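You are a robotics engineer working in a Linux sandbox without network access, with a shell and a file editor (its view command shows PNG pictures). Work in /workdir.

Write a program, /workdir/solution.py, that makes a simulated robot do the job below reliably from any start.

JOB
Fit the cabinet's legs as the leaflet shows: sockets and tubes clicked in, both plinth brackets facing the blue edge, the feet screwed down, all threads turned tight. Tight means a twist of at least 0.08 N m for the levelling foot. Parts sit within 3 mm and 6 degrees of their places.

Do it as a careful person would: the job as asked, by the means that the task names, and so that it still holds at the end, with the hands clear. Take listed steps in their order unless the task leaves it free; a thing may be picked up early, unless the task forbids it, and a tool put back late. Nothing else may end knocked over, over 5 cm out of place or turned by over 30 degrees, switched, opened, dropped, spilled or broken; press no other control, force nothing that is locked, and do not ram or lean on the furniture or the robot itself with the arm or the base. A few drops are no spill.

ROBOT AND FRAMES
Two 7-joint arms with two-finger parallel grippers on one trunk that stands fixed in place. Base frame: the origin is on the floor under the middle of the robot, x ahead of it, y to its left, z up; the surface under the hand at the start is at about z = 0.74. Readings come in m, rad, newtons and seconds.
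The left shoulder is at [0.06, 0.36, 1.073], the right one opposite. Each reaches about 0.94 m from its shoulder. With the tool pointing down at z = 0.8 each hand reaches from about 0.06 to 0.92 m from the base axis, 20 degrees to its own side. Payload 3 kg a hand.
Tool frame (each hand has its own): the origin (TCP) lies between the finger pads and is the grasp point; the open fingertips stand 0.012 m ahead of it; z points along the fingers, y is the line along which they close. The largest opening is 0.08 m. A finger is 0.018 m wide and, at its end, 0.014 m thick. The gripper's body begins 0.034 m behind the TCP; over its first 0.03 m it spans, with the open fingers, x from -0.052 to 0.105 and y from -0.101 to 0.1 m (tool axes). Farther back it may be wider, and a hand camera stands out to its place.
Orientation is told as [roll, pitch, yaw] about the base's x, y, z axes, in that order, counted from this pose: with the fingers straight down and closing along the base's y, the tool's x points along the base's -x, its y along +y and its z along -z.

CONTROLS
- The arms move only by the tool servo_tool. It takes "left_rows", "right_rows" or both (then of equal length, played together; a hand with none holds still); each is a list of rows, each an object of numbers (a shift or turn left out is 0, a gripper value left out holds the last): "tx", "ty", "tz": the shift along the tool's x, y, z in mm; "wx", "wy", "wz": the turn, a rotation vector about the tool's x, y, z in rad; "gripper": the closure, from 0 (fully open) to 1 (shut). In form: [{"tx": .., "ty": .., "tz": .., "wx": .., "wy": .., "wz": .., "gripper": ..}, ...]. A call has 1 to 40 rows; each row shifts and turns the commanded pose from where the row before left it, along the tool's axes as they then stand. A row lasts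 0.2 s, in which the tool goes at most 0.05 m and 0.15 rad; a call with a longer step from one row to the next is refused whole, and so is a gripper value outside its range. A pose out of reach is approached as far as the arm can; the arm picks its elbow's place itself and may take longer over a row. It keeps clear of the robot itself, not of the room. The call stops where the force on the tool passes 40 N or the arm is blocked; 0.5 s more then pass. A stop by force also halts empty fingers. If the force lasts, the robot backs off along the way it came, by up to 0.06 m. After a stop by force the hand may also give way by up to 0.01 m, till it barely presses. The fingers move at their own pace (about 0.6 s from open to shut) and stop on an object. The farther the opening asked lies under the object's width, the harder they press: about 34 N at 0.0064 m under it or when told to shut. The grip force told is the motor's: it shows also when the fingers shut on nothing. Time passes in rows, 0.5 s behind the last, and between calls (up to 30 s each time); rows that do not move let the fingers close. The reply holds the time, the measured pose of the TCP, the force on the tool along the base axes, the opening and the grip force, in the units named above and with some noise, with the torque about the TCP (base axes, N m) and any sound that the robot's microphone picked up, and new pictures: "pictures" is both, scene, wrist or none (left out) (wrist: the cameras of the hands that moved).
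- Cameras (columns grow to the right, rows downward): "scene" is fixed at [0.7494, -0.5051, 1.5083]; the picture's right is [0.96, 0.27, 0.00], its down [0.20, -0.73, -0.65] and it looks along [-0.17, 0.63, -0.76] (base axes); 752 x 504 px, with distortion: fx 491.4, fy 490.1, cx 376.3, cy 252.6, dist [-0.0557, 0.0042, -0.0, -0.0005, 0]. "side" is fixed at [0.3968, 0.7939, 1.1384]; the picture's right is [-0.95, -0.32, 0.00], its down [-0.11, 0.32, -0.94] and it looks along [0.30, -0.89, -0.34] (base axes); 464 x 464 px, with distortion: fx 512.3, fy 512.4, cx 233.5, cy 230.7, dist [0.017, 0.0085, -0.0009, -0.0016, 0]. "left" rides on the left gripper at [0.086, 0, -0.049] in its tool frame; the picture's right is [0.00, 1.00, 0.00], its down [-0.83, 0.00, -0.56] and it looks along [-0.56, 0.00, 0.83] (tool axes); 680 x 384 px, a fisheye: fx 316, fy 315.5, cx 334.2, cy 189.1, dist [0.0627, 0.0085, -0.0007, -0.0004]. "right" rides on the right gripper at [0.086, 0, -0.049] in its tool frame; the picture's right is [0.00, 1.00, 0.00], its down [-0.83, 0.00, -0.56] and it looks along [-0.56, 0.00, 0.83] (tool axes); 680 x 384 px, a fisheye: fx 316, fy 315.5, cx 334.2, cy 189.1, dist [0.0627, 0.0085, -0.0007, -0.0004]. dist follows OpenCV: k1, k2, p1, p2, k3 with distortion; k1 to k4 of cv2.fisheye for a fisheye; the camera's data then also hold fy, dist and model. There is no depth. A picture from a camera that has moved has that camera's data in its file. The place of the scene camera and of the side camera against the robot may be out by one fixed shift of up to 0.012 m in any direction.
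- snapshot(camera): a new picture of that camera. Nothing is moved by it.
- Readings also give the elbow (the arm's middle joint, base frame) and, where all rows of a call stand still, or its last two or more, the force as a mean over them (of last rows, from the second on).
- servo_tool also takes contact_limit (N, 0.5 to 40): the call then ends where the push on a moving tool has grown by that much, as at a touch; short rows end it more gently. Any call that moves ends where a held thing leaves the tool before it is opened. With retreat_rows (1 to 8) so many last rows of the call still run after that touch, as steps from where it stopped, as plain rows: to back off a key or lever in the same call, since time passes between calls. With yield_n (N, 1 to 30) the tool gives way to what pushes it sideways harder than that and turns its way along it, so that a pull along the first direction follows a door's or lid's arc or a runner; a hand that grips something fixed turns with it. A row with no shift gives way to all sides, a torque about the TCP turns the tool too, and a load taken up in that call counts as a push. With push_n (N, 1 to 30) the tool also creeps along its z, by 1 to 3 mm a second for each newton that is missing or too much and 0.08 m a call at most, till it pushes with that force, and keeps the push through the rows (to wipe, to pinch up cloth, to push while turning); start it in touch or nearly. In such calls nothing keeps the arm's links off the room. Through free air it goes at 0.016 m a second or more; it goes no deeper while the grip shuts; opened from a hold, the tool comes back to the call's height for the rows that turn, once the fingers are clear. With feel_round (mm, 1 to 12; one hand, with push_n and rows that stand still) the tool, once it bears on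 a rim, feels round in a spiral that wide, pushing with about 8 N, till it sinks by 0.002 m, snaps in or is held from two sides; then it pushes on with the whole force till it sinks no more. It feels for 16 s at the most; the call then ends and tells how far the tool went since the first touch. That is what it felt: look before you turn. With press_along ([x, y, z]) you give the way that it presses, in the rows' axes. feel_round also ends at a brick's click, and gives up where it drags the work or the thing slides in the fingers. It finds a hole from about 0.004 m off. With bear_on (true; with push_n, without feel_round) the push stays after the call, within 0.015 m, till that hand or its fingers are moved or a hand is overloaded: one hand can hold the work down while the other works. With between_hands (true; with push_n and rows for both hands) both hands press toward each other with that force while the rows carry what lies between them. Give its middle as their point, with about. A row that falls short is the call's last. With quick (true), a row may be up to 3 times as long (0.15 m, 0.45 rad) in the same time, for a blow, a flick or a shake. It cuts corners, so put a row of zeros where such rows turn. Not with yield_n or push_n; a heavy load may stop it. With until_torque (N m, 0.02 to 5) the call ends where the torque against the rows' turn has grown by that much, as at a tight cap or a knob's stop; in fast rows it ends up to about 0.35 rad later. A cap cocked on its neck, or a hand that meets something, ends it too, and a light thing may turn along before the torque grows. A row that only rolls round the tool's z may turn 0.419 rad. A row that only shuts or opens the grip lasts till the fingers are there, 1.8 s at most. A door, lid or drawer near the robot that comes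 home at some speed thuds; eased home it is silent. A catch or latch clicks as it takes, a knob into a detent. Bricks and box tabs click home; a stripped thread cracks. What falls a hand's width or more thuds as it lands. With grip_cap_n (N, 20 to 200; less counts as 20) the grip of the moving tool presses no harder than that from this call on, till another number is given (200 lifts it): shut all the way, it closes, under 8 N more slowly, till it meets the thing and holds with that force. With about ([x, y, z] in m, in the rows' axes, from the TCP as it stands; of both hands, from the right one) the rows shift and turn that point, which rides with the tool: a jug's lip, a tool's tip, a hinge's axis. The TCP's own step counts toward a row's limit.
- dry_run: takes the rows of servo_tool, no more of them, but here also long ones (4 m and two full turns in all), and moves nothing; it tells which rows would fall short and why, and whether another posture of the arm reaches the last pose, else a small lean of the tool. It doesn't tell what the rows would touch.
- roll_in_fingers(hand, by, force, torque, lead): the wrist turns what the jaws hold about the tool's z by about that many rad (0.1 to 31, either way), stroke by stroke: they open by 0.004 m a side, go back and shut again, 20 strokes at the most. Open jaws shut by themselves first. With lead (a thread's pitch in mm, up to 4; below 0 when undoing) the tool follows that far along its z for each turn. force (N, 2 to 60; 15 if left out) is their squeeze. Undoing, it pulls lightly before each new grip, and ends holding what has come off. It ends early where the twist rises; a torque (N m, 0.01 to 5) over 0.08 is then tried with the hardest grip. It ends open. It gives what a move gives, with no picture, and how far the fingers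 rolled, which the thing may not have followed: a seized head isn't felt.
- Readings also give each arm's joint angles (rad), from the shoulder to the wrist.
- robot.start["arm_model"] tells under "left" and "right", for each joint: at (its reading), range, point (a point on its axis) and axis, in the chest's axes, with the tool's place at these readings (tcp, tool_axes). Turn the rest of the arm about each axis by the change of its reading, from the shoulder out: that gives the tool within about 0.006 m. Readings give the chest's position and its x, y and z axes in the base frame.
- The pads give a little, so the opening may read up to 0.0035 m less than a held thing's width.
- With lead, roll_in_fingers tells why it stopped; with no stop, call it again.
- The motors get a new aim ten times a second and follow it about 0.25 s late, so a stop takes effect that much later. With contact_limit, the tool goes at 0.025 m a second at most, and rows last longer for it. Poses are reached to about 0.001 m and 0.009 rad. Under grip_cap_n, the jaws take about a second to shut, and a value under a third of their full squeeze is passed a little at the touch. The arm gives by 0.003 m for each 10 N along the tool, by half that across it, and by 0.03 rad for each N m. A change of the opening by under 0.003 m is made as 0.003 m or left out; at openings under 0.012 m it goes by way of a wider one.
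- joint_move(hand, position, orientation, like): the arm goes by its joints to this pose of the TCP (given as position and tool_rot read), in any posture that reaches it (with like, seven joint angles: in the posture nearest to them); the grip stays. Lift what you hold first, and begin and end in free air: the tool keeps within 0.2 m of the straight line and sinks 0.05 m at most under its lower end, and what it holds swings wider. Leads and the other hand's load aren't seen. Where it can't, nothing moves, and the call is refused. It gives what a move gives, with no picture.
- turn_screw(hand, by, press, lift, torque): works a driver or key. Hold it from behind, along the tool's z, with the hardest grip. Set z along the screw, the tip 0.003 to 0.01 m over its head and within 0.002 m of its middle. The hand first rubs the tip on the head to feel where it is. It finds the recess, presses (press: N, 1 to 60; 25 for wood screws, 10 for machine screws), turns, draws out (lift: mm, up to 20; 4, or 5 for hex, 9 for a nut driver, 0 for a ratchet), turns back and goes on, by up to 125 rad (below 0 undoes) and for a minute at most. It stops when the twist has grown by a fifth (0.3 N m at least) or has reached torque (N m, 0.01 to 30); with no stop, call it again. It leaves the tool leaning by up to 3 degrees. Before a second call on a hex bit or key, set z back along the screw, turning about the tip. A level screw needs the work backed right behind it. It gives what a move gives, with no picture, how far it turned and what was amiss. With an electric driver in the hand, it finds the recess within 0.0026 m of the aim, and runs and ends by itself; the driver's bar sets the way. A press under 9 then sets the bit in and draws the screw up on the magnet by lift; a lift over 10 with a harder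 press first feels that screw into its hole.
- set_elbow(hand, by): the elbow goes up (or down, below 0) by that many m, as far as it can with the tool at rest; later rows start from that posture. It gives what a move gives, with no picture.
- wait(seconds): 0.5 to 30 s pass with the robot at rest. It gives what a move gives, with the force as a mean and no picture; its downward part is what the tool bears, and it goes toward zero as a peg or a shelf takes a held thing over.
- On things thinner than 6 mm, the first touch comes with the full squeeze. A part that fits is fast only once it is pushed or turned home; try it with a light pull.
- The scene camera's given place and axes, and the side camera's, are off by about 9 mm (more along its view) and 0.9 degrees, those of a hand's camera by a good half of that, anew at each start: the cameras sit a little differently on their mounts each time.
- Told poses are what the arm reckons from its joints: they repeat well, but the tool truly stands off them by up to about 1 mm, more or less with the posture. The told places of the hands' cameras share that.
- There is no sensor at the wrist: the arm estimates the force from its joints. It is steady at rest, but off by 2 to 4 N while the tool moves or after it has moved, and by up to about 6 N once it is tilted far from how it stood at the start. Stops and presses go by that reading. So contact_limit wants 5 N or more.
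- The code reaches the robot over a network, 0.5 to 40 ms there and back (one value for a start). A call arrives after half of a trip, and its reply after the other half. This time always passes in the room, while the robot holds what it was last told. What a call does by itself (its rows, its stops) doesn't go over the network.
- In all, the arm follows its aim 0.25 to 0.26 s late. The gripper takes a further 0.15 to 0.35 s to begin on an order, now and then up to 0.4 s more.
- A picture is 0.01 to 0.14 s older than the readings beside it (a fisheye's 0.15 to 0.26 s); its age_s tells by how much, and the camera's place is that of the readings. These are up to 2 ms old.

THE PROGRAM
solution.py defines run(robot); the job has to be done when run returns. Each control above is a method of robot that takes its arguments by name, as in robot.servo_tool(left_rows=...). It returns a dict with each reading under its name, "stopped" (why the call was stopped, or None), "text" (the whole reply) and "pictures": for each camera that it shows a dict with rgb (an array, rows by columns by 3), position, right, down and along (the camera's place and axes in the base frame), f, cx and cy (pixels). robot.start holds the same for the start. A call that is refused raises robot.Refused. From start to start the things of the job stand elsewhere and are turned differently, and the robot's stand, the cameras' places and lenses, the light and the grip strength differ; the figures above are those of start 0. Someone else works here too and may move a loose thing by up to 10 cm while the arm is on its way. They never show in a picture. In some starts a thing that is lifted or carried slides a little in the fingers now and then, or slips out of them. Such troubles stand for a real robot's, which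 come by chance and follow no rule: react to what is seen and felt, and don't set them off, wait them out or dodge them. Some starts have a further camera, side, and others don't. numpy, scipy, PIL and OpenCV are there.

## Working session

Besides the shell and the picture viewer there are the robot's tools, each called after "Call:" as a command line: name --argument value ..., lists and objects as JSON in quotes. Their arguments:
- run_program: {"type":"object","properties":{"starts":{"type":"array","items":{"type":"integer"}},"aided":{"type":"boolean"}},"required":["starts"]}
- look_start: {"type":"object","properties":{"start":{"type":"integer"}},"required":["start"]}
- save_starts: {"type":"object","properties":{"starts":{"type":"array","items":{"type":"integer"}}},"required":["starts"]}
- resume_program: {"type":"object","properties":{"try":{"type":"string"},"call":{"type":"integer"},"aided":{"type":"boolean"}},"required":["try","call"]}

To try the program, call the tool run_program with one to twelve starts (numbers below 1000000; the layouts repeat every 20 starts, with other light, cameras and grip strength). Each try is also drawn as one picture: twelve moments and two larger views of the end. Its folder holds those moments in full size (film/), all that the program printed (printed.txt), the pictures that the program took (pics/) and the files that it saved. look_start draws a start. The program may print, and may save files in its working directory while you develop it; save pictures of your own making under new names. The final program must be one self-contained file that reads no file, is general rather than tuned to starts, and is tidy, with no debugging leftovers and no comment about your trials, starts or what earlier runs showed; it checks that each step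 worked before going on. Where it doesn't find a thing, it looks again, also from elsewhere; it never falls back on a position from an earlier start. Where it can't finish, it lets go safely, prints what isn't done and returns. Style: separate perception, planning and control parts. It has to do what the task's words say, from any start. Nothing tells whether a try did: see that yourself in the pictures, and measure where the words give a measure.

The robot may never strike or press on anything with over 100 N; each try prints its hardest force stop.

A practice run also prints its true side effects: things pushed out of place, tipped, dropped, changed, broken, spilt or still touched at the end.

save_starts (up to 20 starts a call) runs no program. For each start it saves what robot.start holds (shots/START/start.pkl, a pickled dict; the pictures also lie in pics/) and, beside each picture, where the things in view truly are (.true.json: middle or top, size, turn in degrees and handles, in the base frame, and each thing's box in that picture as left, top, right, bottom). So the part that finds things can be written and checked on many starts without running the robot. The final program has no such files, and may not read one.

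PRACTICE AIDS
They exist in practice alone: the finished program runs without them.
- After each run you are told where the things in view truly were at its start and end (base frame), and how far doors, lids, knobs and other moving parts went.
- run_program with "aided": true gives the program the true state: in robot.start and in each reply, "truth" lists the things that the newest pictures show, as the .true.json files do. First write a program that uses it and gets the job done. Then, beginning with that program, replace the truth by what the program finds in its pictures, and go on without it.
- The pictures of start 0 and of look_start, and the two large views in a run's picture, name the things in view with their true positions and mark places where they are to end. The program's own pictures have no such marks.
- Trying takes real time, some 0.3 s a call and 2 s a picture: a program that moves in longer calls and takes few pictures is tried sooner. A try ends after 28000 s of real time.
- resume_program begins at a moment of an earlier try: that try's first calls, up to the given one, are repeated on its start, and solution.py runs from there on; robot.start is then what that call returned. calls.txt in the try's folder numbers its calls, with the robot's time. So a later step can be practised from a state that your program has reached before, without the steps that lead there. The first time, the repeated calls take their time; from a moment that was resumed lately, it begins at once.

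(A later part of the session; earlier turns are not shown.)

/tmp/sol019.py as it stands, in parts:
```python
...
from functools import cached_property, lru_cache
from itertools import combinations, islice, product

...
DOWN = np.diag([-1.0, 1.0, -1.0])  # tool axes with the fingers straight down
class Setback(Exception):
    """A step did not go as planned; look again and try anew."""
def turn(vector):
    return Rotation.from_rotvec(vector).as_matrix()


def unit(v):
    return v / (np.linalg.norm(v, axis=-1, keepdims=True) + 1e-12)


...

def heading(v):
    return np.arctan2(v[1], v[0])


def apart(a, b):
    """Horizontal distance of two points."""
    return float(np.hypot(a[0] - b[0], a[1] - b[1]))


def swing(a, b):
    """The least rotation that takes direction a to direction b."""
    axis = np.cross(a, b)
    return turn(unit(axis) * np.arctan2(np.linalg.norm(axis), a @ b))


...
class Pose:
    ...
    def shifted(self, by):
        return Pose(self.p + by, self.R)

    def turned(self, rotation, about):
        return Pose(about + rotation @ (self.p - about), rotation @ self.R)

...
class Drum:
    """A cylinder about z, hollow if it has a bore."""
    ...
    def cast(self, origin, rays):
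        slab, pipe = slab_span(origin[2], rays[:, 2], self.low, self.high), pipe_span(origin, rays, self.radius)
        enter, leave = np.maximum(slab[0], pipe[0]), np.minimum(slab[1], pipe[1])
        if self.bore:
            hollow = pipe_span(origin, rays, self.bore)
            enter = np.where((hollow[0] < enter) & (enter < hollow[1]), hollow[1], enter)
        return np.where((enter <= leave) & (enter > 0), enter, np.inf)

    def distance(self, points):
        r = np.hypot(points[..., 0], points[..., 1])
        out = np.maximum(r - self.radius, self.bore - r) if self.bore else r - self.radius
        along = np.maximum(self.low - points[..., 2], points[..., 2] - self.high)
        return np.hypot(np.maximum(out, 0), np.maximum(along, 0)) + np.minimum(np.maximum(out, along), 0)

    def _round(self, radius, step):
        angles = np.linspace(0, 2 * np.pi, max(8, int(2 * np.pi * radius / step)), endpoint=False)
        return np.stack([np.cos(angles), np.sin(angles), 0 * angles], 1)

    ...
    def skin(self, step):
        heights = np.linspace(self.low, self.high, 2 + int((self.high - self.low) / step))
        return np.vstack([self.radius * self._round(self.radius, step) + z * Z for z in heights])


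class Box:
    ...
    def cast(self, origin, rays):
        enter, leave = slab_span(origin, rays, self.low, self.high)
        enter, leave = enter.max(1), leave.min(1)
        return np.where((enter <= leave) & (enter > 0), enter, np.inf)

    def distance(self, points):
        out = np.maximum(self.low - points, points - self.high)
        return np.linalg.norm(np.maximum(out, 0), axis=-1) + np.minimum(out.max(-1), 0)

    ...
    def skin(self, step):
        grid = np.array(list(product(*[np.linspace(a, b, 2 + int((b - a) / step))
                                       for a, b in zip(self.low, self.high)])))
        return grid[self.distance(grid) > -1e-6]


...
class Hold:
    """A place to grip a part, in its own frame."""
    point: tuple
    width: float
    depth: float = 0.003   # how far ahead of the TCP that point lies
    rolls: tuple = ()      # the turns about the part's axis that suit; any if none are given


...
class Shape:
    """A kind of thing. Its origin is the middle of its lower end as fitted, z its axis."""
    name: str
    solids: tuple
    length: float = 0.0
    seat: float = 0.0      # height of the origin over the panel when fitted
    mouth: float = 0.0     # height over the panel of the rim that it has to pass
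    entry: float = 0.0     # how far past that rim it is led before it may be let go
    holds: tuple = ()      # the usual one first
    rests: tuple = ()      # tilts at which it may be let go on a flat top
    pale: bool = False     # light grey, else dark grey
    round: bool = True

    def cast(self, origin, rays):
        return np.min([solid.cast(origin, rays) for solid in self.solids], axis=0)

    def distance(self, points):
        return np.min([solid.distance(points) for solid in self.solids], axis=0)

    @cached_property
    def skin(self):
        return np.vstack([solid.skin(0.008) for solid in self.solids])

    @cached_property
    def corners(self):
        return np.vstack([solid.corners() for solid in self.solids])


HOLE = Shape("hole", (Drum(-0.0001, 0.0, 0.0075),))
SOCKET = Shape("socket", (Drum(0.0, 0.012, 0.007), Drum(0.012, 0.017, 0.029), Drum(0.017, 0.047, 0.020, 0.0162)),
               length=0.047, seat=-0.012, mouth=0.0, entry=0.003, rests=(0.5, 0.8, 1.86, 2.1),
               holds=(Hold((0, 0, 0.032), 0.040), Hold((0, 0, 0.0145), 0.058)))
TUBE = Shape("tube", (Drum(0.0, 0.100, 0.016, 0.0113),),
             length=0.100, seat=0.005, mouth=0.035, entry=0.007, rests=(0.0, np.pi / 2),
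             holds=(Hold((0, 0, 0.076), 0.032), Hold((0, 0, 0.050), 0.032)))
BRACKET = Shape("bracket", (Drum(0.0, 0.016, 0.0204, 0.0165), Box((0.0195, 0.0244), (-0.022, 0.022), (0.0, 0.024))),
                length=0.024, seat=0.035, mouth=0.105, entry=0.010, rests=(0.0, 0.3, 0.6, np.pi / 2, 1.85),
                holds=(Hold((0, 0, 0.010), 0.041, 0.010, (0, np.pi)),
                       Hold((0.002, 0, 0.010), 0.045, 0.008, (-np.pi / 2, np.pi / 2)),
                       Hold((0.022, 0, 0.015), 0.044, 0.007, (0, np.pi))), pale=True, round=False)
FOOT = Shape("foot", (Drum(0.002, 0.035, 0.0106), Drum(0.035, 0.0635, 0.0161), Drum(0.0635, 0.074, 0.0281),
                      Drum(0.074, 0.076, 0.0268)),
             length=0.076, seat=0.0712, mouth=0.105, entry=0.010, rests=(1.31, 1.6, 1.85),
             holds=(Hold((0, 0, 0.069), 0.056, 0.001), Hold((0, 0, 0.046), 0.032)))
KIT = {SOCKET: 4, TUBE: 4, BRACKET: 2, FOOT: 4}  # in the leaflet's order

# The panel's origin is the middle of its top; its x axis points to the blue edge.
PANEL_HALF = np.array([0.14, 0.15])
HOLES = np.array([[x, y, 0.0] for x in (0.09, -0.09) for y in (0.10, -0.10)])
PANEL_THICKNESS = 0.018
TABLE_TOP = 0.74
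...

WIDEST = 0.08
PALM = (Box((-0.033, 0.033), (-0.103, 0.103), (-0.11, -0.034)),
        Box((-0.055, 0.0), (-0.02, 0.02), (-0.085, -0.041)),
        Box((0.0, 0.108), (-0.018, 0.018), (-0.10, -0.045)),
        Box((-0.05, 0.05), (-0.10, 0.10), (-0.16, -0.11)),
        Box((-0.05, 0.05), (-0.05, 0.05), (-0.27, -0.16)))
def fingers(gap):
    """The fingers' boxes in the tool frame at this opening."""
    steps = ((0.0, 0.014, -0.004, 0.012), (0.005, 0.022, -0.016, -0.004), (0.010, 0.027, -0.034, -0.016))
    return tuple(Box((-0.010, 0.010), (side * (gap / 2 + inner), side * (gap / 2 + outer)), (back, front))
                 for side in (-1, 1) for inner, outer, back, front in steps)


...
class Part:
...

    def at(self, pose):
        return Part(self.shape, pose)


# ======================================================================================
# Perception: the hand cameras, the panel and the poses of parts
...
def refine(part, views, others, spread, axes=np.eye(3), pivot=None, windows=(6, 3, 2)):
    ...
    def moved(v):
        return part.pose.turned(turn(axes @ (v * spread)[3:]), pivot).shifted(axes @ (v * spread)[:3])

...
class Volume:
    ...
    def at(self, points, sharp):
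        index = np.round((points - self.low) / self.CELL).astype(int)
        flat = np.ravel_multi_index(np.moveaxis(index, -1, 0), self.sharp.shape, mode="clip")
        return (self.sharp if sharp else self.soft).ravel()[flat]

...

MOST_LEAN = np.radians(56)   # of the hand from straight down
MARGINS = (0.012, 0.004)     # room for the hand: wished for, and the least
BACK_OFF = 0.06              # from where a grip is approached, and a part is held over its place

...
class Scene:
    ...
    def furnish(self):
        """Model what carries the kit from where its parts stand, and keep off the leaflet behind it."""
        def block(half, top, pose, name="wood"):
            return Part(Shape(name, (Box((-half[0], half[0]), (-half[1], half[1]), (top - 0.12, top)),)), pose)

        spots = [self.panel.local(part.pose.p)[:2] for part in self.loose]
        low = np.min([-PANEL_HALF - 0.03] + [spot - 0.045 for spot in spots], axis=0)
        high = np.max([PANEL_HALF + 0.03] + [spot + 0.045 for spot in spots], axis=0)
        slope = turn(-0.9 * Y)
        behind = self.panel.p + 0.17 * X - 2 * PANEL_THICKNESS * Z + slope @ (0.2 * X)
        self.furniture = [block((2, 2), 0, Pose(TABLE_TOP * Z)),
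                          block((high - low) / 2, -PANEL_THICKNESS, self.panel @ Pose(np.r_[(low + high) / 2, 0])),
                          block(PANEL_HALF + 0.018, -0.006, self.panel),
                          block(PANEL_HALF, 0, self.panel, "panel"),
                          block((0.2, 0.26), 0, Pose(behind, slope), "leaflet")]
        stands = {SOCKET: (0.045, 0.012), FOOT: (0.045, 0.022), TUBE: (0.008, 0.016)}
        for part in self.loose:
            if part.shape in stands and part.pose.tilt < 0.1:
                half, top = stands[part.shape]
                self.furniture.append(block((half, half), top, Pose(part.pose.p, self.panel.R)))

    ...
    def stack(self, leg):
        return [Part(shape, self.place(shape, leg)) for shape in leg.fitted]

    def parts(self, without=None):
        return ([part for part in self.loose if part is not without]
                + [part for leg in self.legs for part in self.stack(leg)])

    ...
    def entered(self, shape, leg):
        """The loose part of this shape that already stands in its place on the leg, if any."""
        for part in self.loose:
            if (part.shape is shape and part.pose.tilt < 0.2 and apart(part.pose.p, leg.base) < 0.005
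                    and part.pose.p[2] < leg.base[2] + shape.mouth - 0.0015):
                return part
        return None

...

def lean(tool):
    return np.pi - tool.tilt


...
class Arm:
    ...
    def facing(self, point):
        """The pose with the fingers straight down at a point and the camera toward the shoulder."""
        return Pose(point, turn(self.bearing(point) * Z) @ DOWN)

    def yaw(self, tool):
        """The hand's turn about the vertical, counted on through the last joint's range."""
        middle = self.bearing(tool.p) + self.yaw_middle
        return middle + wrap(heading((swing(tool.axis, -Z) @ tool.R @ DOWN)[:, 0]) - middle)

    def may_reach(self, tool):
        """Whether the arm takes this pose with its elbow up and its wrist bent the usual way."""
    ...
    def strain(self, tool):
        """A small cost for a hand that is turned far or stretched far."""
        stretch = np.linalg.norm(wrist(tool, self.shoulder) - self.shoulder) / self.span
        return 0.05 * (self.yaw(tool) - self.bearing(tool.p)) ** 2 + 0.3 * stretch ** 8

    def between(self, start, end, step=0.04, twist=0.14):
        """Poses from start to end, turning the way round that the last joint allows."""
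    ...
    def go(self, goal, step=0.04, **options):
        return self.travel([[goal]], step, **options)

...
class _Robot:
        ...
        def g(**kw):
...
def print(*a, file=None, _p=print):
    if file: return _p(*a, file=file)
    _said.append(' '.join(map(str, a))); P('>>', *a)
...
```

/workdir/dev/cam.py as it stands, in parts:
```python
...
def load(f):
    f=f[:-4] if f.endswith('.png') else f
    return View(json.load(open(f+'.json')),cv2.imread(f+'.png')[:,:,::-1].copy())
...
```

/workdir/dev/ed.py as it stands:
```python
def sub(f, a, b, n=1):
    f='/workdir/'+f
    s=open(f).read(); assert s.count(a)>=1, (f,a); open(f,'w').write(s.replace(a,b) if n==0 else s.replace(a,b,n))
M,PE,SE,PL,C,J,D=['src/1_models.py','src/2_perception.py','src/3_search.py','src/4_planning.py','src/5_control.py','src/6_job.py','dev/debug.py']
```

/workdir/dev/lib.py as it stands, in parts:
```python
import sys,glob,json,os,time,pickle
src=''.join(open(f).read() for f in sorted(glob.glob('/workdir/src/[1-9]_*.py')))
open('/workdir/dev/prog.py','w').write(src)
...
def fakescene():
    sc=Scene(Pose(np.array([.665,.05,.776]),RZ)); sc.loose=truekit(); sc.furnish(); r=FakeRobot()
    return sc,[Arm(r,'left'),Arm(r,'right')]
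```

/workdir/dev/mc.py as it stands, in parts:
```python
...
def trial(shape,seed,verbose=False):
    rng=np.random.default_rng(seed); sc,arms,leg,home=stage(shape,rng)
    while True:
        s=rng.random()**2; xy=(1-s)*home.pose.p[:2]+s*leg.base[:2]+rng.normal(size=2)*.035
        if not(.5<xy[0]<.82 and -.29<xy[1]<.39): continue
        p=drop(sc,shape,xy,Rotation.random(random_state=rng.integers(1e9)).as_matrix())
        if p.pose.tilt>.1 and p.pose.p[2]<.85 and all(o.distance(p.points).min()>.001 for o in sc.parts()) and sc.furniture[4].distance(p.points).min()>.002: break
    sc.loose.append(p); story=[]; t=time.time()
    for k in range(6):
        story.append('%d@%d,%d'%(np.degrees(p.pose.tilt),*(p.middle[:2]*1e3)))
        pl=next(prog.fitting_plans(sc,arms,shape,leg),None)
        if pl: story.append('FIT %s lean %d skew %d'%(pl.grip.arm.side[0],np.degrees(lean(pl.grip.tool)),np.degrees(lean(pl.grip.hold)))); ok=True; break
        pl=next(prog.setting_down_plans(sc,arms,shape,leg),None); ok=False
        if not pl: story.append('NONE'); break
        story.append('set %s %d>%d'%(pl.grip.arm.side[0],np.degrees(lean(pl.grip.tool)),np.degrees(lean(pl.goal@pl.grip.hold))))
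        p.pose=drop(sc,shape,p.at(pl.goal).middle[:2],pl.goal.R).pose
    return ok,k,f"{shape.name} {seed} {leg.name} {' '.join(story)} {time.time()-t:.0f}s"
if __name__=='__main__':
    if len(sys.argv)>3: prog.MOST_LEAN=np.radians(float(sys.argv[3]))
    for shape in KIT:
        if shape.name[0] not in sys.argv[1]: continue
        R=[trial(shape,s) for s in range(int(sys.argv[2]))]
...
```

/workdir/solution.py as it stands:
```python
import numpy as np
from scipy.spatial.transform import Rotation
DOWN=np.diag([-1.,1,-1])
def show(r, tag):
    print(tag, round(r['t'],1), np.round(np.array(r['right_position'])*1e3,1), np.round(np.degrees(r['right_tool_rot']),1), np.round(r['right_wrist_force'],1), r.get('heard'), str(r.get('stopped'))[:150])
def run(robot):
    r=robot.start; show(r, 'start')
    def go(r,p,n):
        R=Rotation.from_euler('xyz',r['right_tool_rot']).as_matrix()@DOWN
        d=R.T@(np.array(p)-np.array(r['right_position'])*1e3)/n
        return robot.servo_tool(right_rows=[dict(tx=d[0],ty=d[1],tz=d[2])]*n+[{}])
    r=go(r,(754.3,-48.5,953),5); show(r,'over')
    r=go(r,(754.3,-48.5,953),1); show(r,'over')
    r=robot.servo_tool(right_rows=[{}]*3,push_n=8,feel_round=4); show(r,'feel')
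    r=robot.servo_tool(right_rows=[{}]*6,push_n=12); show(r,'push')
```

View /tmp/m.png

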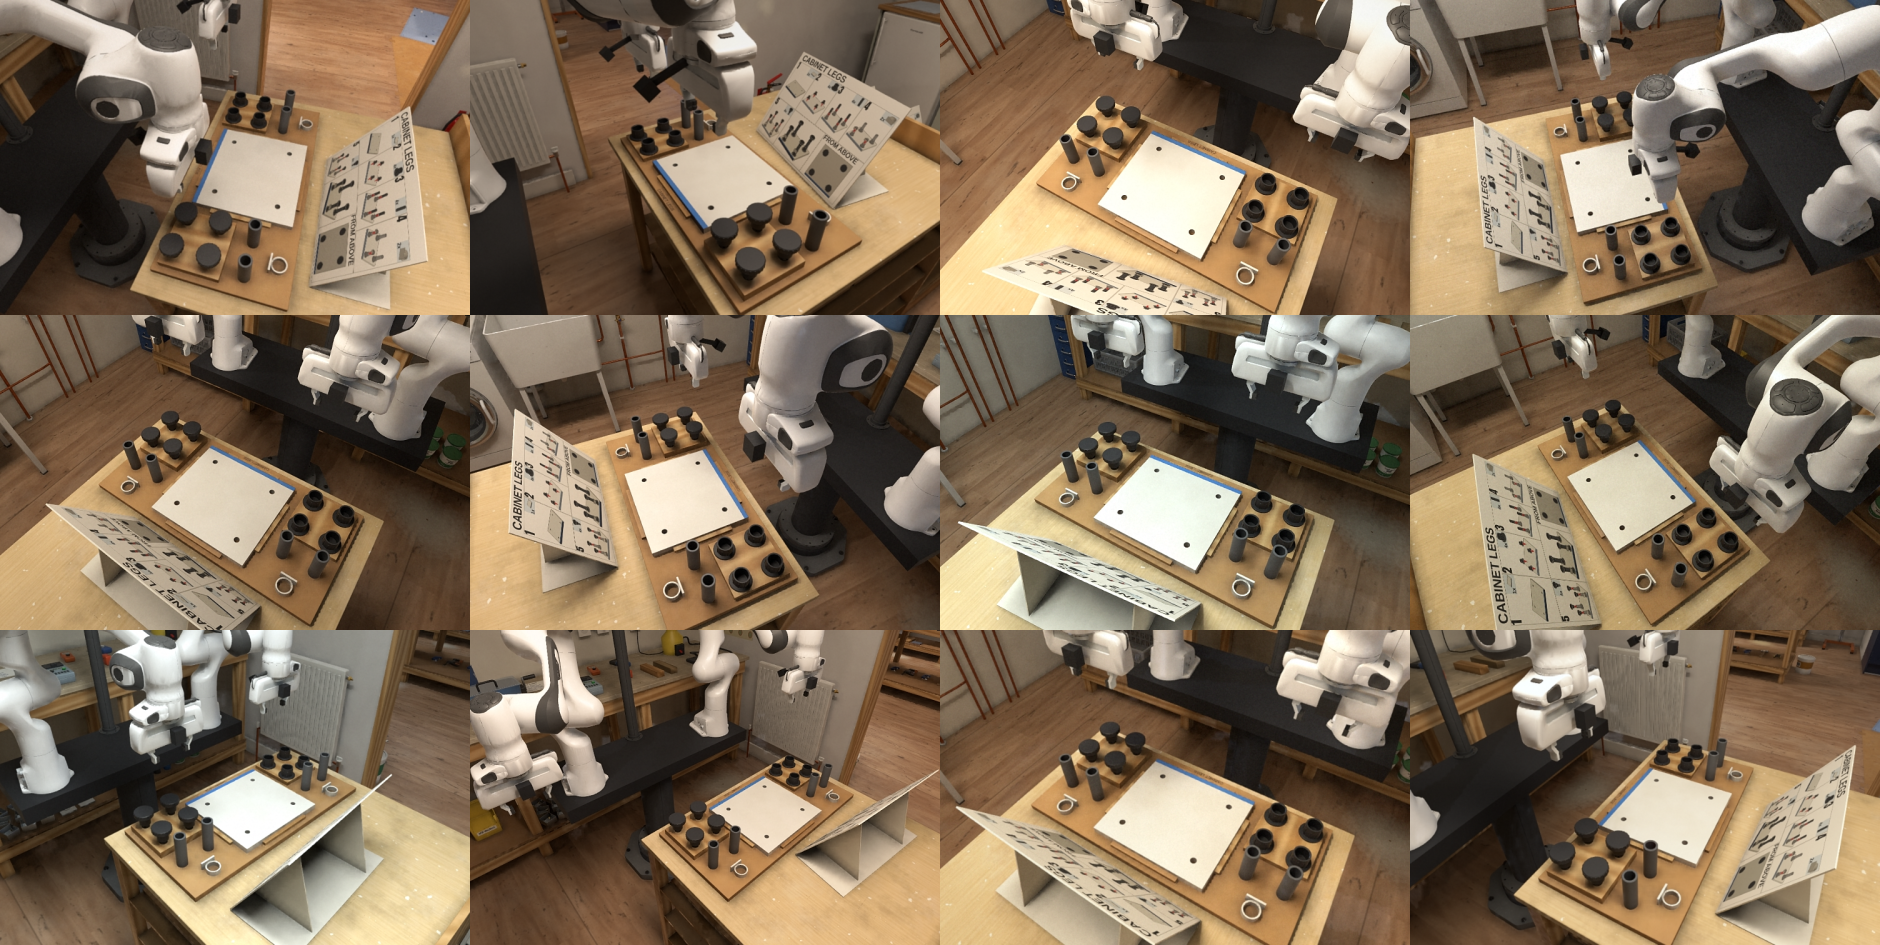

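```bash
cd /workdir; cp -r src src_019; cp /tmp/sol019.py solution.py; cd dev; python3 - <<'EOF'
from ed import *
sub(M,"from itertools import combinations, islice, product","from itertools import combinations, islice, product, takewhile")
sub(M,'''def heading(v):''','''def angles(step):
    """A full turn in steps of so many degrees."""
    return np.radians(np.arange(-180, 180, step))


def heading(v):''')
sub(M,'''    def turned(self, rotation, about):''','''    def at_height(self, z):
        return self.shifted((z - self.p[2]) * Z)

    def turned(self, rotation, about):''')
sub(M,'''        angles = np.linspace(0, 2 * np.pi, max(8, int(2 * np.pi * radius / step)), endpoint=False)
        return np.stack([np.cos(angles), np.sin(angles), 0 * angles], 1)''','''        marks = np.linspace(0, 2 * np.pi, max(8, int(2 * np.pi * radius / step)), endpoint=False)
        return np.stack([np.cos(marks), np.sin(marks), 0 * marks], 1)''')
sub(M,'''    rolls: tuple = ()      # the turns about the part's axis that suit; any if none are given
''','''    rolls: tuple = (0.0,)  # the turns of the hand about the part's axis that suit
    cost: float = 0.0
    askew: bool = True     # whether the fingers may stand at an angle to that axis
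''')
sub(M,'''    holds: tuple = ()      # the usual one first
    rests: tuple = ()      # tilts at which it may be let go on a flat top
    pale: bool = False     # light grey, else dark grey
    round: bool = True
''','''    holds: tuple = ()
    rests: tuple = ()      # each a tilt about y at which it rests on a flat top, then tilts from which it falls to that
    pale: bool = False     # light grey, else dark grey
    round: bool = True
    ends_alike: bool = False
''')
s=open('/workdir/'+M).read()
a=s.index('SOCKET = Shape('); b=s.index('KIT = {')
s=s[:a]+'''SOCKET = Shape("socket", (Drum(0.0, 0.012, 0.007), Drum(0.012, 0.017, 0.029), Drum(0.017, 0.047, 0.020, 0.0162)),
               length=0.047, seat=-0.012, mouth=0.0, entry=0.003, rests=((0.5, 0.8), (1.86, 1.6, 2.1)),
               holds=(Hold((0, 0, 0.032), 0.040), Hold((0, 0, 0.0145), 0.058, cost=0.4)))
TUBE = Shape("tube", (Drum(0.0, 0.100, 0.016, 0.0113),), ends_alike=True,
             length=0.100, seat=0.005, mouth=0.035, entry=0.007, rests=((0.0,), (np.pi / 2, 1.3, 1.85)),
             holds=(Hold((0, 0, 0.076), 0.032), Hold((0, 0, 0.050), 0.032, cost=0.4),
                    Hold((0, 0, 0.090), 0.032, cost=0.4)))
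BRACKET = Shape("bracket", (Drum(0.0, 0.016, 0.0204, 0.0165), Box((0.0195, 0.0244), (-0.022, 0.022), (0.0, 0.024))),
                length=0.024, seat=0.035, mouth=0.105, entry=0.010, pale=True, round=False,
                rests=((0.0, 0.27, -0.27, 0.53, -0.53), (np.pi / 2, 1.3, 1.85)),
                holds=(Hold((0, 0, 0.010), 0.041, 0.010, (0, np.pi)),
                       Hold((0.002, 0, 0.010), 0.045, 0.008, (-np.pi / 2, np.pi / 2), 0.4),
                       Hold((0.022, 0, 0.015), 0.044, 0.007, (0, np.pi), 0.8),
                       Hold((0, 0, 0.010), 0.041, 0.010, tuple(np.radians((-15, 15, 165, 195))), 0.3, False),
                       *(Hold(tuple(turn(a * Z) @ (0.0171, 0, 0.010)), 0.0066, 0.010, (a - np.pi / 2, a + np.pi / 2),
                              0.6, False) for a in np.radians(np.arange(90, 271, 10)))))
FOOT = Shape("foot", (Drum(0.002, 0.035, 0.0106), Drum(0.035, 0.0635, 0.0161), Drum(0.0635, 0.074, 0.0281),
                      Drum(0.074, 0.076, 0.0268)),
             length=0.076, seat=0.0712, mouth=0.105, entry=0.010, rests=((1.31, 1.05, 1.57, 1.83),),
             holds=(Hold((0, 0, 0.069), 0.056, 0.001), Hold((0, 0, 0.046), 0.032, cost=0.4)))
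'''+s[b:]
open('/workdir/'+M,'w').write(s)
sub(M,'''    def at(self, pose):
        return Part(self.shape, pose)''','''    def at(self, pose):
        return Part(self.shape, pose)

    def same(self, other):
        return other is not None and other.shape is self.shape and np.linalg.norm(other.middle - self.middle) < 0.012''')
sub(PE,'''        return part.pose.turned(turn(axes @ (v * spread)[3:]), pivot).shifted(axes @ (v * spread)[:3])''','''        rotation = turn(axes @ (v * spread)[3:])
        if part.shape.round:
            rotation = swing(part.pose.axis, rotation @ part.pose.axis)
        return part.pose.turned(rotation, pivot).shifted(axes @ (v * spread)[:3])''')
s=open('/workdir/'+PL).read()
a=s.index('def lean(tool):')
s=s[:a]+'''# ---- room for the hand ----

def lean(tool):
    return np.pi - tool.tilt


def backed(tool, by):
    return tool.shifted(-by * tool.axis)


def wrist(tool, shoulder):
    """About where the arm's wrist joint is when the tool stands so."""
    inward = (shoulder - tool.p) * (1, 1, 0)
    return tool.p - 0.207 * tool.axis + 0.088 * unit(inward - (inward @ tool.axis) * tool.axis)


@lru_cache(maxsize=None)
def hand_points(gap_mm):
    """Points on the hand, and a factor on their distances: the fingers may pass closer."""
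    tips = np.vstack([box.skin(0.007) for box in fingers(gap_mm / 1000)])
    palm = np.vstack([box.skin(0.016) for box in PALM])
    return np.vstack([tips, palm]), np.r_[np.full(len(tips), 3.0), np.ones(len(palm))]


@lru_cache(maxsize=256)
def bounds(shape, pose):
    corners = pose(shape.corners)
    return corners.min(0) - FAR, corners.max(0) + FAR


def hand_room(tool, gap, obstacles, load=None):
    """The least distance of the hand, and of a load given in its frame, from the obstacles."""
    points, factors = hand_points(round(gap * 1000))
    if load is not None:
        points, factors = np.vstack([points, load.points]), np.r_[factors, np.ones(len(load.shape.skin))]
    points, least = tool(points), FAR
    first, last = points.min(0), points.max(0)
    for obstacle in obstacles:
        low, high = bounds(obstacle.shape, obstacle.pose)
        if all(first < high) and all(last > low):
            near = np.flatnonzero(points[:, 2] < high[2])
            near = near[((points[near] > low) & (points[near] < high)).all(1)]
            least = (obstacle.distance(points[near]) * factors[near]).min(initial=least)
    return least


def room(arm, tool, gap, obstacles, load=None):
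    """The least distance of hand, load and wrist from the obstacles."""
    joint = wrist(tool, arm.shoulder)
    tall = [o for o in obstacles if bounds(o.shape, o.pose)[1][2] > joint[2] - WRIST_RADIUS]
    return min([hand_room(tool, gap, obstacles, load)] + [o.distance(joint) - WRIST_RADIUS for o in tall])


def clear(arm, tool, gap, obstacles, margin):
    """Whether the arm can come to this pose, and leave it, along the fingers or from above."""
    ways = ((0, 0), (1, 0), (0.33, 0), (0.67, 0), (0, 0.5), (1, 0.5))
    poses = (backed(tool, back * BACK_OFF).shifted(up * BACK_OFF * Z) for back, up in ways)
    return (arm.may_reach(tool) and arm.may_reach(backed(tool, BACK_OFF))
            and all(room(arm, pose, gap, obstacles) > margin for pose in poses))


def route(arm, goal, gap, obstacles, load=None):
    """Stretches of poses that lead up, across no higher than need be, and down to the goal.

    An empty hand rises once; a load stays low and rises in steps as things come in its way.
    """
    stretches, start = [], arm.pose
    for level in np.arange(min(start.p[2], goal.p[2]), TABLE_TOP + 0.5, 0.015):
        across = arm.between(start.at_height(max(level, start.p[2])),
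                             goal.at_height(level if load else max(level, goal.p[2])))
        free = list(takewhile(lambda pose: room(arm, pose, gap, obstacles, load) > 0.018, across))
        if len(free) == len(across):
            return stretches + [free[:1], free, [goal]]
        if load and len(free) > 2:
            stretches, start = stretches + [free[:1], free], free[-1]
    raise Setback("no free way for the hand")


# ---- grips ----

@dataclass(frozen=True, eq=False)
class Grasp:
    """A way for the hand to sit on a kind of part."""
    hold: Pose       # of the tool, in the part's frame
    width: float
    cost: float

    @property
    def opening(self):
        return min(WIDEST, self.width + 0.022)


@dataclass(eq=False)
class Grip:
    """A grasp by one arm on one part."""
    arm: "Arm"
    grasp: Grasp
    part: Part
    guise: Pose      # the part's pose as this grip counts it
    hold: Pose       # the grasp's at first, then as it is found to be
    cost: float

    @property
    def tool(self):
        return self.guise @ self.hold

    def fits(self, obstacles, margin):
        return clear(self.arm, self.tool, self.grasp.opening, obstacles, margin)


@dataclass
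class Plan:
    grip: Grip
    goal: Pose = None    # of the part
    stops: tuple = ()    # poses that the tool has to reach after the grip


@lru_cache(maxsize=None)
def grasps(shape):
    """The grasps in which only the pads touch a shape."""
    found, part = [], Part(shape, Pose(0 * Z))
    for spot in shape.holds:
        for roll, skew in product(spot.rolls, angles(15) if spot.askew else [0.0]):
            axes = turn(roll * Z) @ turn(skew * Y) @ DOWN
            grasp = Grasp(Pose(np.array(spot.point) - spot.depth * axes[:, 2], axes), spot.width,
                          spot.cost + skew ** 2 + 0.5 * (abs(skew) > 0.01))
            if all(hand_room(grasp.hold, gap, [part]) > 0.001 for gap in (spot.width + 0.003, grasp.opening)):
                found.append(grasp)
    return found


def guises(part, step):
    """The poses that a part may as well be said to have, spun about its axis in steps of so many degrees."""
    if not part.shape.round:
        return [part.pose]
    ends = [part.pose] + [part.pose @ Pose(part.shape.length * Z, turn(np.pi * X))] * part.shape.ends_alike
    return [Pose(end.p, R) for end in ends
            for R in turn(heading(end.axis) * Z) @ turn(end.tilt * Y) @ turn(angles(step)[:, None] * Z)]


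def grips(part, ways, step=15):
    """The grips on a part that these ways (arm, grasp) give, with a cost for being askew or awkward."""
    found, poses = [], guises(part, step)
    ups = np.array([pose.R[2] for pose in poses])
    for arm, grasp in ways:
        slopes = ups @ grasp.hold.R
        for k in np.flatnonzero((-slopes[:, 2] >= np.cos(MOST_LEAN)) & (np.abs(slopes[:, 1]) < 0.55)):
            tool = poses[k] @ grasp.hold
            if arm.may_reach(tool):
                cost = grasp.cost + lean(tool) ** 2 + 2 * abs(slopes[k, 1]) + arm.strain(tool)
                found.append(Grip(arm, grasp, part, poses[k], grasp.hold, cost))
    return found


def cheapest(options):
    return sorted(options, key=lambda option: option.cost)


def working_plans(scene, arms, part):
    """Grips along the axis of a part that stands on a leg."""
    ways = [(arm, grasp) for arm in arms for grasp in grasps(part.shape) if lean(grasp.hold) < 0.01]
    options, obstacles = grips(part, ways), scene.obstacles(part)
    for grip in options:
        arm = grip.arm
        grip.cost += apart(arm.pose.p, part.pose.p) + 0.2 * abs(arm.yaw(grip.tool) - arm.yaw(arm.pose))
    return (Plan(grip) for margin, grip in product(MARGINS, cheapest(options)) if grip.fits(obstacles, margin))


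# ---- taking a part to its leg ----

def entries(scene, arm, grasp, part, leg, margin):
    """The poses in which an arm with this grasp can lead a part into the leg, each with the tool's stops."""
    shape, own = part.shape, scene.stack(leg)
    others = [other for other in scene.obstacles(part) if apart(other.pose.p, leg.base) > 1e-6]
    height = shape.mouth - shape.entry - 0.003
    for angle in angles(15) if shape.round else [0.0]:
        goal = scene.place(shape, leg, height) @ Pose(0 * Z, turn(angle * Z))
        tool = goal @ grasp.hold
        over = tool.shifted((shape.mouth + BACK_OFF - height) * Z)
        deepest = tool.shifted(-min(0.02, height - shape.seat) * Z)
        if (lean(tool) <= MOST_SKEW and arm.may_reach(over) and hand_room(tool, grasp.width, own) > 0.002
                and clear(arm, deepest, grasp.opening, others, margin)):
            yield goal, (over, deepest)


def fitting_plans(scene, arms, shape, leg):
    """Grips on free parts that also suit leading them into the leg, the best first."""
    ways = [(arm, grasp) for arm in arms for grasp in grasps(shape) if lean(grasp.hold) <= MOST_SKEW]
    options = [grip for part in scene.free(shape) for grip in grips(part, ways)]
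    for grip in options:
        grip.cost += 0.5 * apart(grip.part.pose.p, leg.base)
    ways_in = lru_cache(maxsize=None)(lambda *how: list(entries(scene, *how)))
    for margin, grip in product(MARGINS, cheapest(options)):
        arm, part = grip.arm, grip.part
        ends = ways_in(arm, grip.grasp, part, leg, margin)
        if ends and grip.fits(scene.obstacles(part), margin):
            yield Plan(grip, *min(ends, key=lambda end: arm.strain(end[1][1])
                                  + 0.05 * abs(arm.yaw(end[1][1]) - arm.yaw(grip.tool))))


def lowest_release(scene, grip, axes, leg):
    """How low over the panel a held part gets before the hand meets the leg."""
    shape = grip.part.shape
    heights = np.arange(shape.mouth - shape.entry, shape.seat, -0.001)
    free = [hand_room(Pose(leg.base + height * Z, axes) @ grip.hold, grip.grasp.width, scene.stack(leg)) > 0.002
            for height in heights]
    return heights[max(0, (free + [False]).index(False) - 1)]


def next_leg(scene, arms, shape, legs):
    """The leg to go on with: one whose part is already in, else the one with the least choice."""
    def choice(leg):
        able = [arm for arm in arms if arm.may_reach(arm.facing(leg.base + 0.1 * Z))]
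        return sum(arm.may_reach(arm.facing(part.middle)) for arm in able for part in scene.free(shape))

    return min(legs, key=lambda leg: (scene.entered(shape, leg) is None, choice(leg), leg.base[1]))


# ---- setting a part down to take it anew ----

def flat_spots(scene, obstacles):
    """Points on the board that have a level, empty top all round them."""
    eye = scene.panel.p + 50 * Z
    disc = np.array([v for v in product(*[np.arange(-0.048, 0.05, 0.008)] * 2, [0]) if np.linalg.norm(v) < 0.05])
    grid = np.array(list(product(np.arange(-0.12, 0.13, 0.04), np.arange(-0.32, 0.33, 0.04), [0])))
    spots = []
    for point in scene.panel(grid[np.argsort(np.linalg.norm(grid, axis=1))]):
        tops = eye[2] - np.min([obstacle.cast(eye, unit(point + disc - eye)) for obstacle in obstacles], axis=0)
        if np.ptp(tops) < 0.002 and tops[0] > TABLE_TOP + 0.01 and all(apart(point, s) > 0.05 for s in spots):
            spots.append(np.r_[point[:2], tops.mean()])
    return spots


def resting_places(scene, part):
    """Places to set a part down: each is the part at rest, then as it may also be let go."""
    shape, obstacles, places = part.shape, scene.obstacles(part), []
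    for spot, tilts, angle in product(flat_spots(scene, obstacles), shape.rests, angles(30)):
        poses = [Pose(spot, turn(angle * Z) @ turn(tilt * Y)) @ Pose(-shape.length / 2 * Z) for tilt in tilts]
        place = [part.at(pose.shifted((spot[2] - pose(shape.skin)[:, 2].min()) * Z)) for pose in poses]
        if all(other.distance(place[0].points).min() > 0.015 for other in scene.parts(part)):
            places.append(place)
    return places


def setting_down_plans(scene, arms, part, leg):
    """Moves after which a part can be taken for the leg, at once or after as few more as may be.

    The search goes backward from the grasps that suit the leg: to the places where those can
    be taken, to the grasps that can leave a part there, and so on.
    """
    obstacles, margin = scene.obstacles(part), np.mean(MARGINS)
    ways = list(product(arms, grasps(part.shape)))
    starts = {}
    for least, grip in product(MARGINS, cheapest(grips(part, ways))):
        if (grip.arm, grip.grasp) not in starts and grip.fits(obstacles, least):
            starts[grip.arm, grip.grasp] = grip
    places = {place[0]: place for place in resting_places(scene, part)} if starts else {}

    def releases(place, by):
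        return cheapest(grip for pose in place for grip in grips(pose, by, 90))

    useful = [way for way in ways if any(entries(scene, *way, part, leg, margin))]
    for _ in range(MOST_REGRIPS):
        reached = []
        for grip in releases(list(places), useful):
            if grip.part in places and grip.fits(obstacles, margin):
                reached.append(places.pop(grip.part))
                for end in releases(reached[-1], starts):
                    if end.fits(obstacles, margin):
                        yield Plan(starts[end.arm, end.grasp], end.guise, (end.tool.shifted(0.04 * Z), end.tool))
                        break
        ways, useful = [way for way in ways if way not in useful], []
        for place in reached:
            for end in releases(place, [way for way in ways if way not in useful]):
                if (end.arm, end.grasp) not in useful and end.fits(obstacles, margin):
                    useful.append((end.arm, end.grasp))
'''
open('/workdir/'+PL,'w').write(s)
sub(PL,'''MOST_LEAN = np.radians(56)   # of the hand from straight down
MARGINS = (0.012, 0.004)     # room for the hand: wished for, and the least
''','''MOST_LEAN = np.radians(62)   # of the hand from straight down
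MOST_SKEW = np.radians(47)   # the same while it leads a part into a leg
MOST_REGRIPS = 3
MARGINS = (0.012, 0.004)     # room for the hand: wished for, and the least
FAR = 0.03                   # distances beyond this do not matter
''')
sub(M,'''WIDEST = 0.08
''','''WIDEST = 0.08
WRIST_RADIUS = 0.065
''')
sub(PL,'''        slope = turn(-0.9 * Y)''','''        slope = turn(-1.15 * Y)''')
sub(PL,'''block((0.2, 0.26), 0, Pose(behind, slope), "leaflet")''','''block((0.2, 0.34), 0, Pose(behind, slope), "leaflet")''')
sub(PL,'''        return ([part for part in self.loose if part is not without]
                + [part for leg in self.legs for part in self.stack(leg)])''','''        fitted = [part for leg in self.legs for part in self.stack(leg)]
        return [part for part in self.loose + fitted if not part.same(without)]''')
EOF
python3 - <<'EOF'
import re
s=open('/workdir/dev/mc.py').read()
s=s.replace("next(prog.setting_down_plans(sc,arms,shape,leg),None)","next(prog.setting_down_plans(sc,arms,p,leg),None)")
s=s.replace("lean(pl.goal@pl.grip.hold))))","lean(pl.goal@pl.grip.hold))))")
s=s.replace("    if len(sys.argv)>3: prog.MOST_LEAN=np.radians(float(sys.argv[3]))","    if len(sys.argv)>3: prog.MOST_LEAN=np.radians(float(sys.argv[3])); prog.MOST_SKEW=np.radians(float(sys.argv[4]))")
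open('/workdir/dev/mc.py','w').write(s)
EOF
cat > t16.py <<'EOF'
from lib import *
for s in KIT:
    G=grasps(s); print(s.name,len(G))
    for h in s.holds[:5]:
        print('  ',h.point,h.rolls[:1],[int(round(np.degrees(lean(g.hold)))) for g in G if g.width==h.width and np.allclose(g.hold(h.depth*Z),h.point)])
sc,arms=fakescene()
t=time.time(); print(np.array(flat_spots(sc,sc.obstacles()))*1e3,time.time()-t)
sc.loose=[p for p in sc.loose if p.shape is FOOT][:1]
for l in sc.legs: l.fitted=[SOCKET,TUBE]
print(np.array(flat_spots(sc,sc.obstacles()))*1e3)
EOF
OMP_NUM_THREADS=1 python3 t16.py; (V=1 OMP_NUM_THREADS=1 timeout 500 python3 mc.py t 8 > /tmp/mc_t.txt &  V=1 OMP_NUM_THREADS=1 timeout 500 python3 mc.py f 8 > /tmp/mc_f.txt; wait); cat /tmp/mc_t.txt /tmp/mc_f.txt
```

```text
socket 39
   (0, 0, 0.032) (0.0,) [105, 90, 75, 60, 45, 30, 15, 0, 15, 30, 45, 60, 75, 90, 105]
   (0, 0, 0.0145) (0.0,) [180, 165, 150, 135, 120, 105, 90, 75, 60, 45, 30, 15, 0, 15, 30, 45, 60, 75, 90, 105, 120, 135, 150, 165]
tube 41
   (0, 0, 0.076) (0.0,) [120, 105, 90, 75, 60, 45, 30, 15, 0, 15, 30, 45, 60, 75, 90, 105]
   (0, 0, 0.05) (0.0,) [120, 105, 90, 75, 60, 60, 75, 90, 105, 120]
   (0, 0, 0.09) (0.0,) [105, 90, 75, 60, 45, 30, 15, 0, 15, 30, 45, 60, 75, 90, 105]
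bracket 158
   (0, 0, 0.01) (0,) [180, 165, 150, 135, 120, 105, 90, 75, 60, 45, 30, 15, 0, 15, 30, 45, 60, 75, 90, 105, 120, 135, 150, 165, 180, 165, 150, 135, 120, 105, 90, 75, 60, 45, 30, 15, 0, 15, 30, 45, 60, 75, 90, 105, 120, 135, 150, 165, 0, 0, 0, 0]
   (0.002, 0, 0.01) (-1.5707963267948966,) [180, 165, 150, 135, 120, 105, 90, 75, 60, 45, 30, 15, 0, 15, 30, 45, 60, 75, 90, 105, 120, 135, 150, 165, 180, 165, 150, 135, 120, 105, 90, 75, 60, 45, 30, 15, 0, 15, 30, 45, 60, 75, 90, 105, 120, 135, 150, 165]
   (0.022, 0, 0.015) (0,) [180, 165, 150, 135, 75, 60, 45, 30, 15, 0, 15, 30, 45, 60, 75, 90, 105, 120, 135, 150, 165, 180, 165, 150, 135, 120, 105, 90, 75, 60, 45, 30, 15, 0, 15, 30, 45, 60, 75, 135, 150, 165]
   (0, 0, 0.01) (np.float64(-0.2617993877991494),) [180, 165, 150, 135, 120, 105, 90, 75, 60, 45, 30, 15, 0, 15, 30, 45, 60, 75, 90, 105, 120, 135, 150, 165, 180, 165, 150, 135, 120, 105, 90, 75, 60, 45, 30, 15, 0, 15, 30, 45, 60, 75, 90, 105, 120, 135, 150, 165, 0, 0, 0, 0]
   (np.float64(3.7969627442180355e-18), np.float64(0.0171), np.float64(0.01)) (np.float64(0.0),) [0, 0]
foot 27
   (0, 0, 0.069) (0.0,) [120, 105, 90, 75, 60, 45, 30, 15, 0, 15, 30, 45, 60, 75, 90, 105, 120]
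   (0, 0, 0.046) (0.0,) [135, 120, 105, 90, 75, 75, 90, 105, 120, 135]
[[665.    50.   775.99]
 [705.    10.   775.96]
 [625.    10.   775.96]
 [705.    90.   775.96]
 [625.    90.   775.96]
 [665.   -30.   775.92]
 [745.    50.   775.92]
 [585.    50.   775.92]
 [665.   130.   775.92]
 [745.   -30.   775.86]
 [585.   -30.   775.86]
 [745.   130.   775.86]
 [585.   130.   775.86]] 0.3466911315917969
[[ 665.     50.    775.99]
 [ 705.     10.    775.96]
 [ 625.     10.    775.96]
 [ 705.     90.    775.96]
 [ 625.     90.    775.96]
 [ 665.    -30.    775.92]
 [ 745.     50.    775.92]
 [ 585.     50.    775.92]
 [ 665.    130.    775.92]
 [ 625.   -190.    779.4 ]
 [ 625.    290.    771.4 ]
 [ 785.   -190.    757.27]
 [ 785.    290.    757.27]
 [ 545.    290.    771.27]
 [ 585.   -230.    779.14]
 [ 585.    330.    771.14]]
tube 0 leg 3 89@711,-189 set r 15>14 89@585,50 set l 29>59 0@585,330 FIT l lean 15 skew 15 11s
tube 1 leg 1 89@717,-252 set r 14>14 89@585,50 set l 29>59 0@545,290 FIT l lean 0 skew 0 9s
tube 2 leg 4 89@724,243 FIT l lean 45 skew 45 1s
tube 3 leg 4 89@685,-126 NONE 1s
tube 4 leg 4 90@729,256 set l 14>30 90@625,90 set l 30>59 0@545,290 FIT l lean 0 skew 0 9s
tube 5 leg 4 89@758,-133 NONE 1s
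tube 6 leg 1 90@722,-98 set l 30>59 0@585,330 FIT l lean 0 skew 0 4s
tube 7 leg 1 89@691,-277 set r 21>14 89@585,50 set l 29>59 0@545,290 FIT l lean 0 skew 0 9s
== tube 6 of 8 set-downs [1 1 4]
foot 0 leg 3 74@671,-189 FIT l lean 29 skew 45 0s
foot 1 leg 1 74@640,-252 FIT r lean 29 skew 45 0s
foot 2 leg 4 74@604,-120 NONE 1s
foot 3 leg 4 74@602,-126 set r 19>0 74@544,-189 FIT r lean 44 skew 29 2s
foot 4 leg 4 74@619,-126 set l 14>0 74@545,290 FIT l lean 44 skew 29 1s
foot 5 leg 4 74@679,-133 FIT r lean 29 skew 45 0s
foot 6 leg 1 74@646,-98 set l 0>0 74@545,290 FIT l lean 29 skew 45 1s
foot 7 leg 1 74@611,-277 FIT r lean 38 skew 45 0s
== foot 7 of 8 set-downs [4 3]
```

```bash
cd /workdir/dev; python3 - <<'EOF'
from ed import *
sub(PL,"eye = scene.panel.p + 50 * Z","eye = scene.panel.p + 1000 * Z")
s=open('/workdir/dev/mc.py').read()
s=s.replace("        if not pl: story.append('NONE'); break","""        if not pl:
            G=grips(p,list(product(arms,grasps(shape)))); ob=sc.obstacles(p)
            R=sorted([(room(g.arm,g.tool,g.grasp.opening,ob),i) for i,g in enumerate(G)],reverse=True)
            story.append('NONE head %d n %d fit %d'%(np.degrees(heading(p.pose.axis)),len(G),sum(g.fits(ob,.004) for g in G)))
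            for r,i in R[:2]:
                g=G[i]; o=min(ob,key=lambda o:room(g.arm,g.tool,g.grasp.opening,[o]))
                story.append('[%.0f %s@%d,%d,%d lean %d]'%(r*1e3,o.shape.name,*(o.pose.p*1e3),np.degrees(lean(g.tool))))
            break""")
open('/workdir/dev/mc.py','w').write(s)
EOF
(OMP_NUM_THREADS=1 timeout 560 python3 mc.py t 50 > /tmp/mc_t.txt &  (sleep 3; OMP_NUM_THREADS=1 timeout 560 python3 mc.py fs 50 > /tmp/mc_f.txt); wait); cat /tmp/mc_t.txt /tmp/mc_f.txt
```

```text
tube 3 leg 4 89@685,-126 NONE head -11 n 310 fit 0 [-0 socket@755,-50,764 lean 15] [-0 socket@755,-50,764 lean 15] 2s
tube 5 leg 4 89@758,-133 NONE head -84 n 180 fit 0 [2 leaflet@916,50,922 lean 14] [2 leaflet@916,50,922 lean 14] 2s
tube 8 leg 4 90@658,-9 NONE head 124 n 310 fit 0 [1 tube@575,-49,781 lean 30] [-1 tube@755,-50,781 lean 14] 3s
tube 14 leg 1 89@606,-86 NONE head 5 n 416 fit 0 [-1 foot@630,-163,758 lean 14] [-1 foot@630,-163,758 lean 14] 3s
tube 16 leg 2 89@761,235 NONE head -4 n 160 fit 0 [-1 tube@755,150,781 lean 21] [-1 tube@755,150,781 lean 21] 1s
tube 23 leg 3 90@657,-82 NONE head 116 n 356 fit 0 [3 foot@630,-163,758 lean 15] [3 foot@630,-163,758 lean 15] 2s
tube 24 leg 3 90@770,50 NONE head -94 n 127 fit 0 [4 leaflet@916,50,922 lean 15] [2 leaflet@916,50,922 lean 15] 1s
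tube 31 leg 2 89@710,-84 NONE head -25 n 314 fit 0 [-3 foot@630,-163,758 lean 14] [-3 foot@630,-163,758 lean 14] 3s
tube 36 leg 1 90@654,129 NONE head 120 n 252 fit 0 [-1 tube@755,150,781 lean 0] [-1 tube@755,150,781 lean 0] 3s
tube 42 leg 4 89@666,-102 NONE head 51 n 271 fit 0 [4 tube@755,-50,781 lean 0] [3 tube@575,-49,781 lean 0] 2s
tube 47 leg 1 89@605,-134 NONE head 35 n 379 fit 0 [10 tube@755,-50,781 lean 29] [10 tube@755,-50,781 lean 29] 3s
== tube 39 of 50 set-downs [ 8 31]
socket 5 leg 4 106@656,319 NONE head 70 n 102 fit 0 [-1 tube@715,353,758 lean 61] [-1 tube@715,263,758 lean 14] 1s
socket 8 leg 4 106@626,220 NONE head 125 n 77 fit 0 [1 panel@665,50,776 lean 22] [1 panel@665,50,776 lean 22] 1s
socket 19 leg 4 106@657,306 NONE head 99 n 70 fit 0 [1 tube@715,263,758 lean 13] [0 tube@715,353,758 lean 16] 1s
socket 39 leg 3 106@615,346 NONE head 76 n 103 fit 0 [3 tube@715,353,758 lean 14] [3 tube@715,353,758 lean 14] 1s
socket 45 leg 3 106@671,266 NONE head -90 n 99 fit 0 [-6 tube@715,263,758 lean 28] [-6 tube@715,263,758 lean 30] 1s
== socket 45 of 50 set-downs [14 25  6]
foot 2 leg 4 74@604,-120 NONE head 178 n 142 fit 0 [-2 wood@630,-163,758 lean 34] [-2 wood@630,-163,758 lean 34] 1s
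foot 8 leg 4 74@626,-9 NONE head 126 n 133 fit 0 [-1 foot@575,150,847 lean 29] [-1 foot@575,150,847 lean 29] 2s
foot 9 leg 4 74@721,56 NONE head 10 n 94 fit 0 [1 tube@755,150,781 lean 21] [1 tube@755,150,781 lean 21] 1s
foot 26 leg 3 74@667,-90 NONE head -120 n 86 fit 0 [-0 tube@755,-50,781 lean 33] [-1 wood@630,-163,758 lean 28] 1s
foot 27 leg 4 74@727,24 NONE head -152 n 94 fit 0 [-2 tube@755,-50,781 lean 0] [-2 tube@755,-50,781 lean 0] 1s
foot 28 leg 2 74@585,103 NONE head -161 n 148 fit 0 [-2 tube@575,150,781 lean 31] [-2 tube@575,150,781 lean 19] 2s
foot 29 leg 4 74@640,-148 NONE head -156 n 149 fit 0 [10 foot@575,-49,847 lean 14] [10 foot@575,-49,847 lean 14] 2s
foot 31 leg 2 74@644,-84 NONE head -26 n 122 fit 0 [1 wood@630,-163,758 lean 14] [1 wood@630,-163,758 lean 14] 1s
foot 42 leg 4 74@622,-102 NONE head 52 n 111 fit 0 [-3 bracket@575,-49,811 lean 45] [-3 foot@575,-49,847 lean 14] 1s
foot 48 leg 4 74@649,-47 NONE head 24 n 112 fit 0 [3 foot@755,-50,847 lean 14] [3 foot@755,-50,847 lean 14] 1s
== foot 40 of 50 set-downs [23 17]
```

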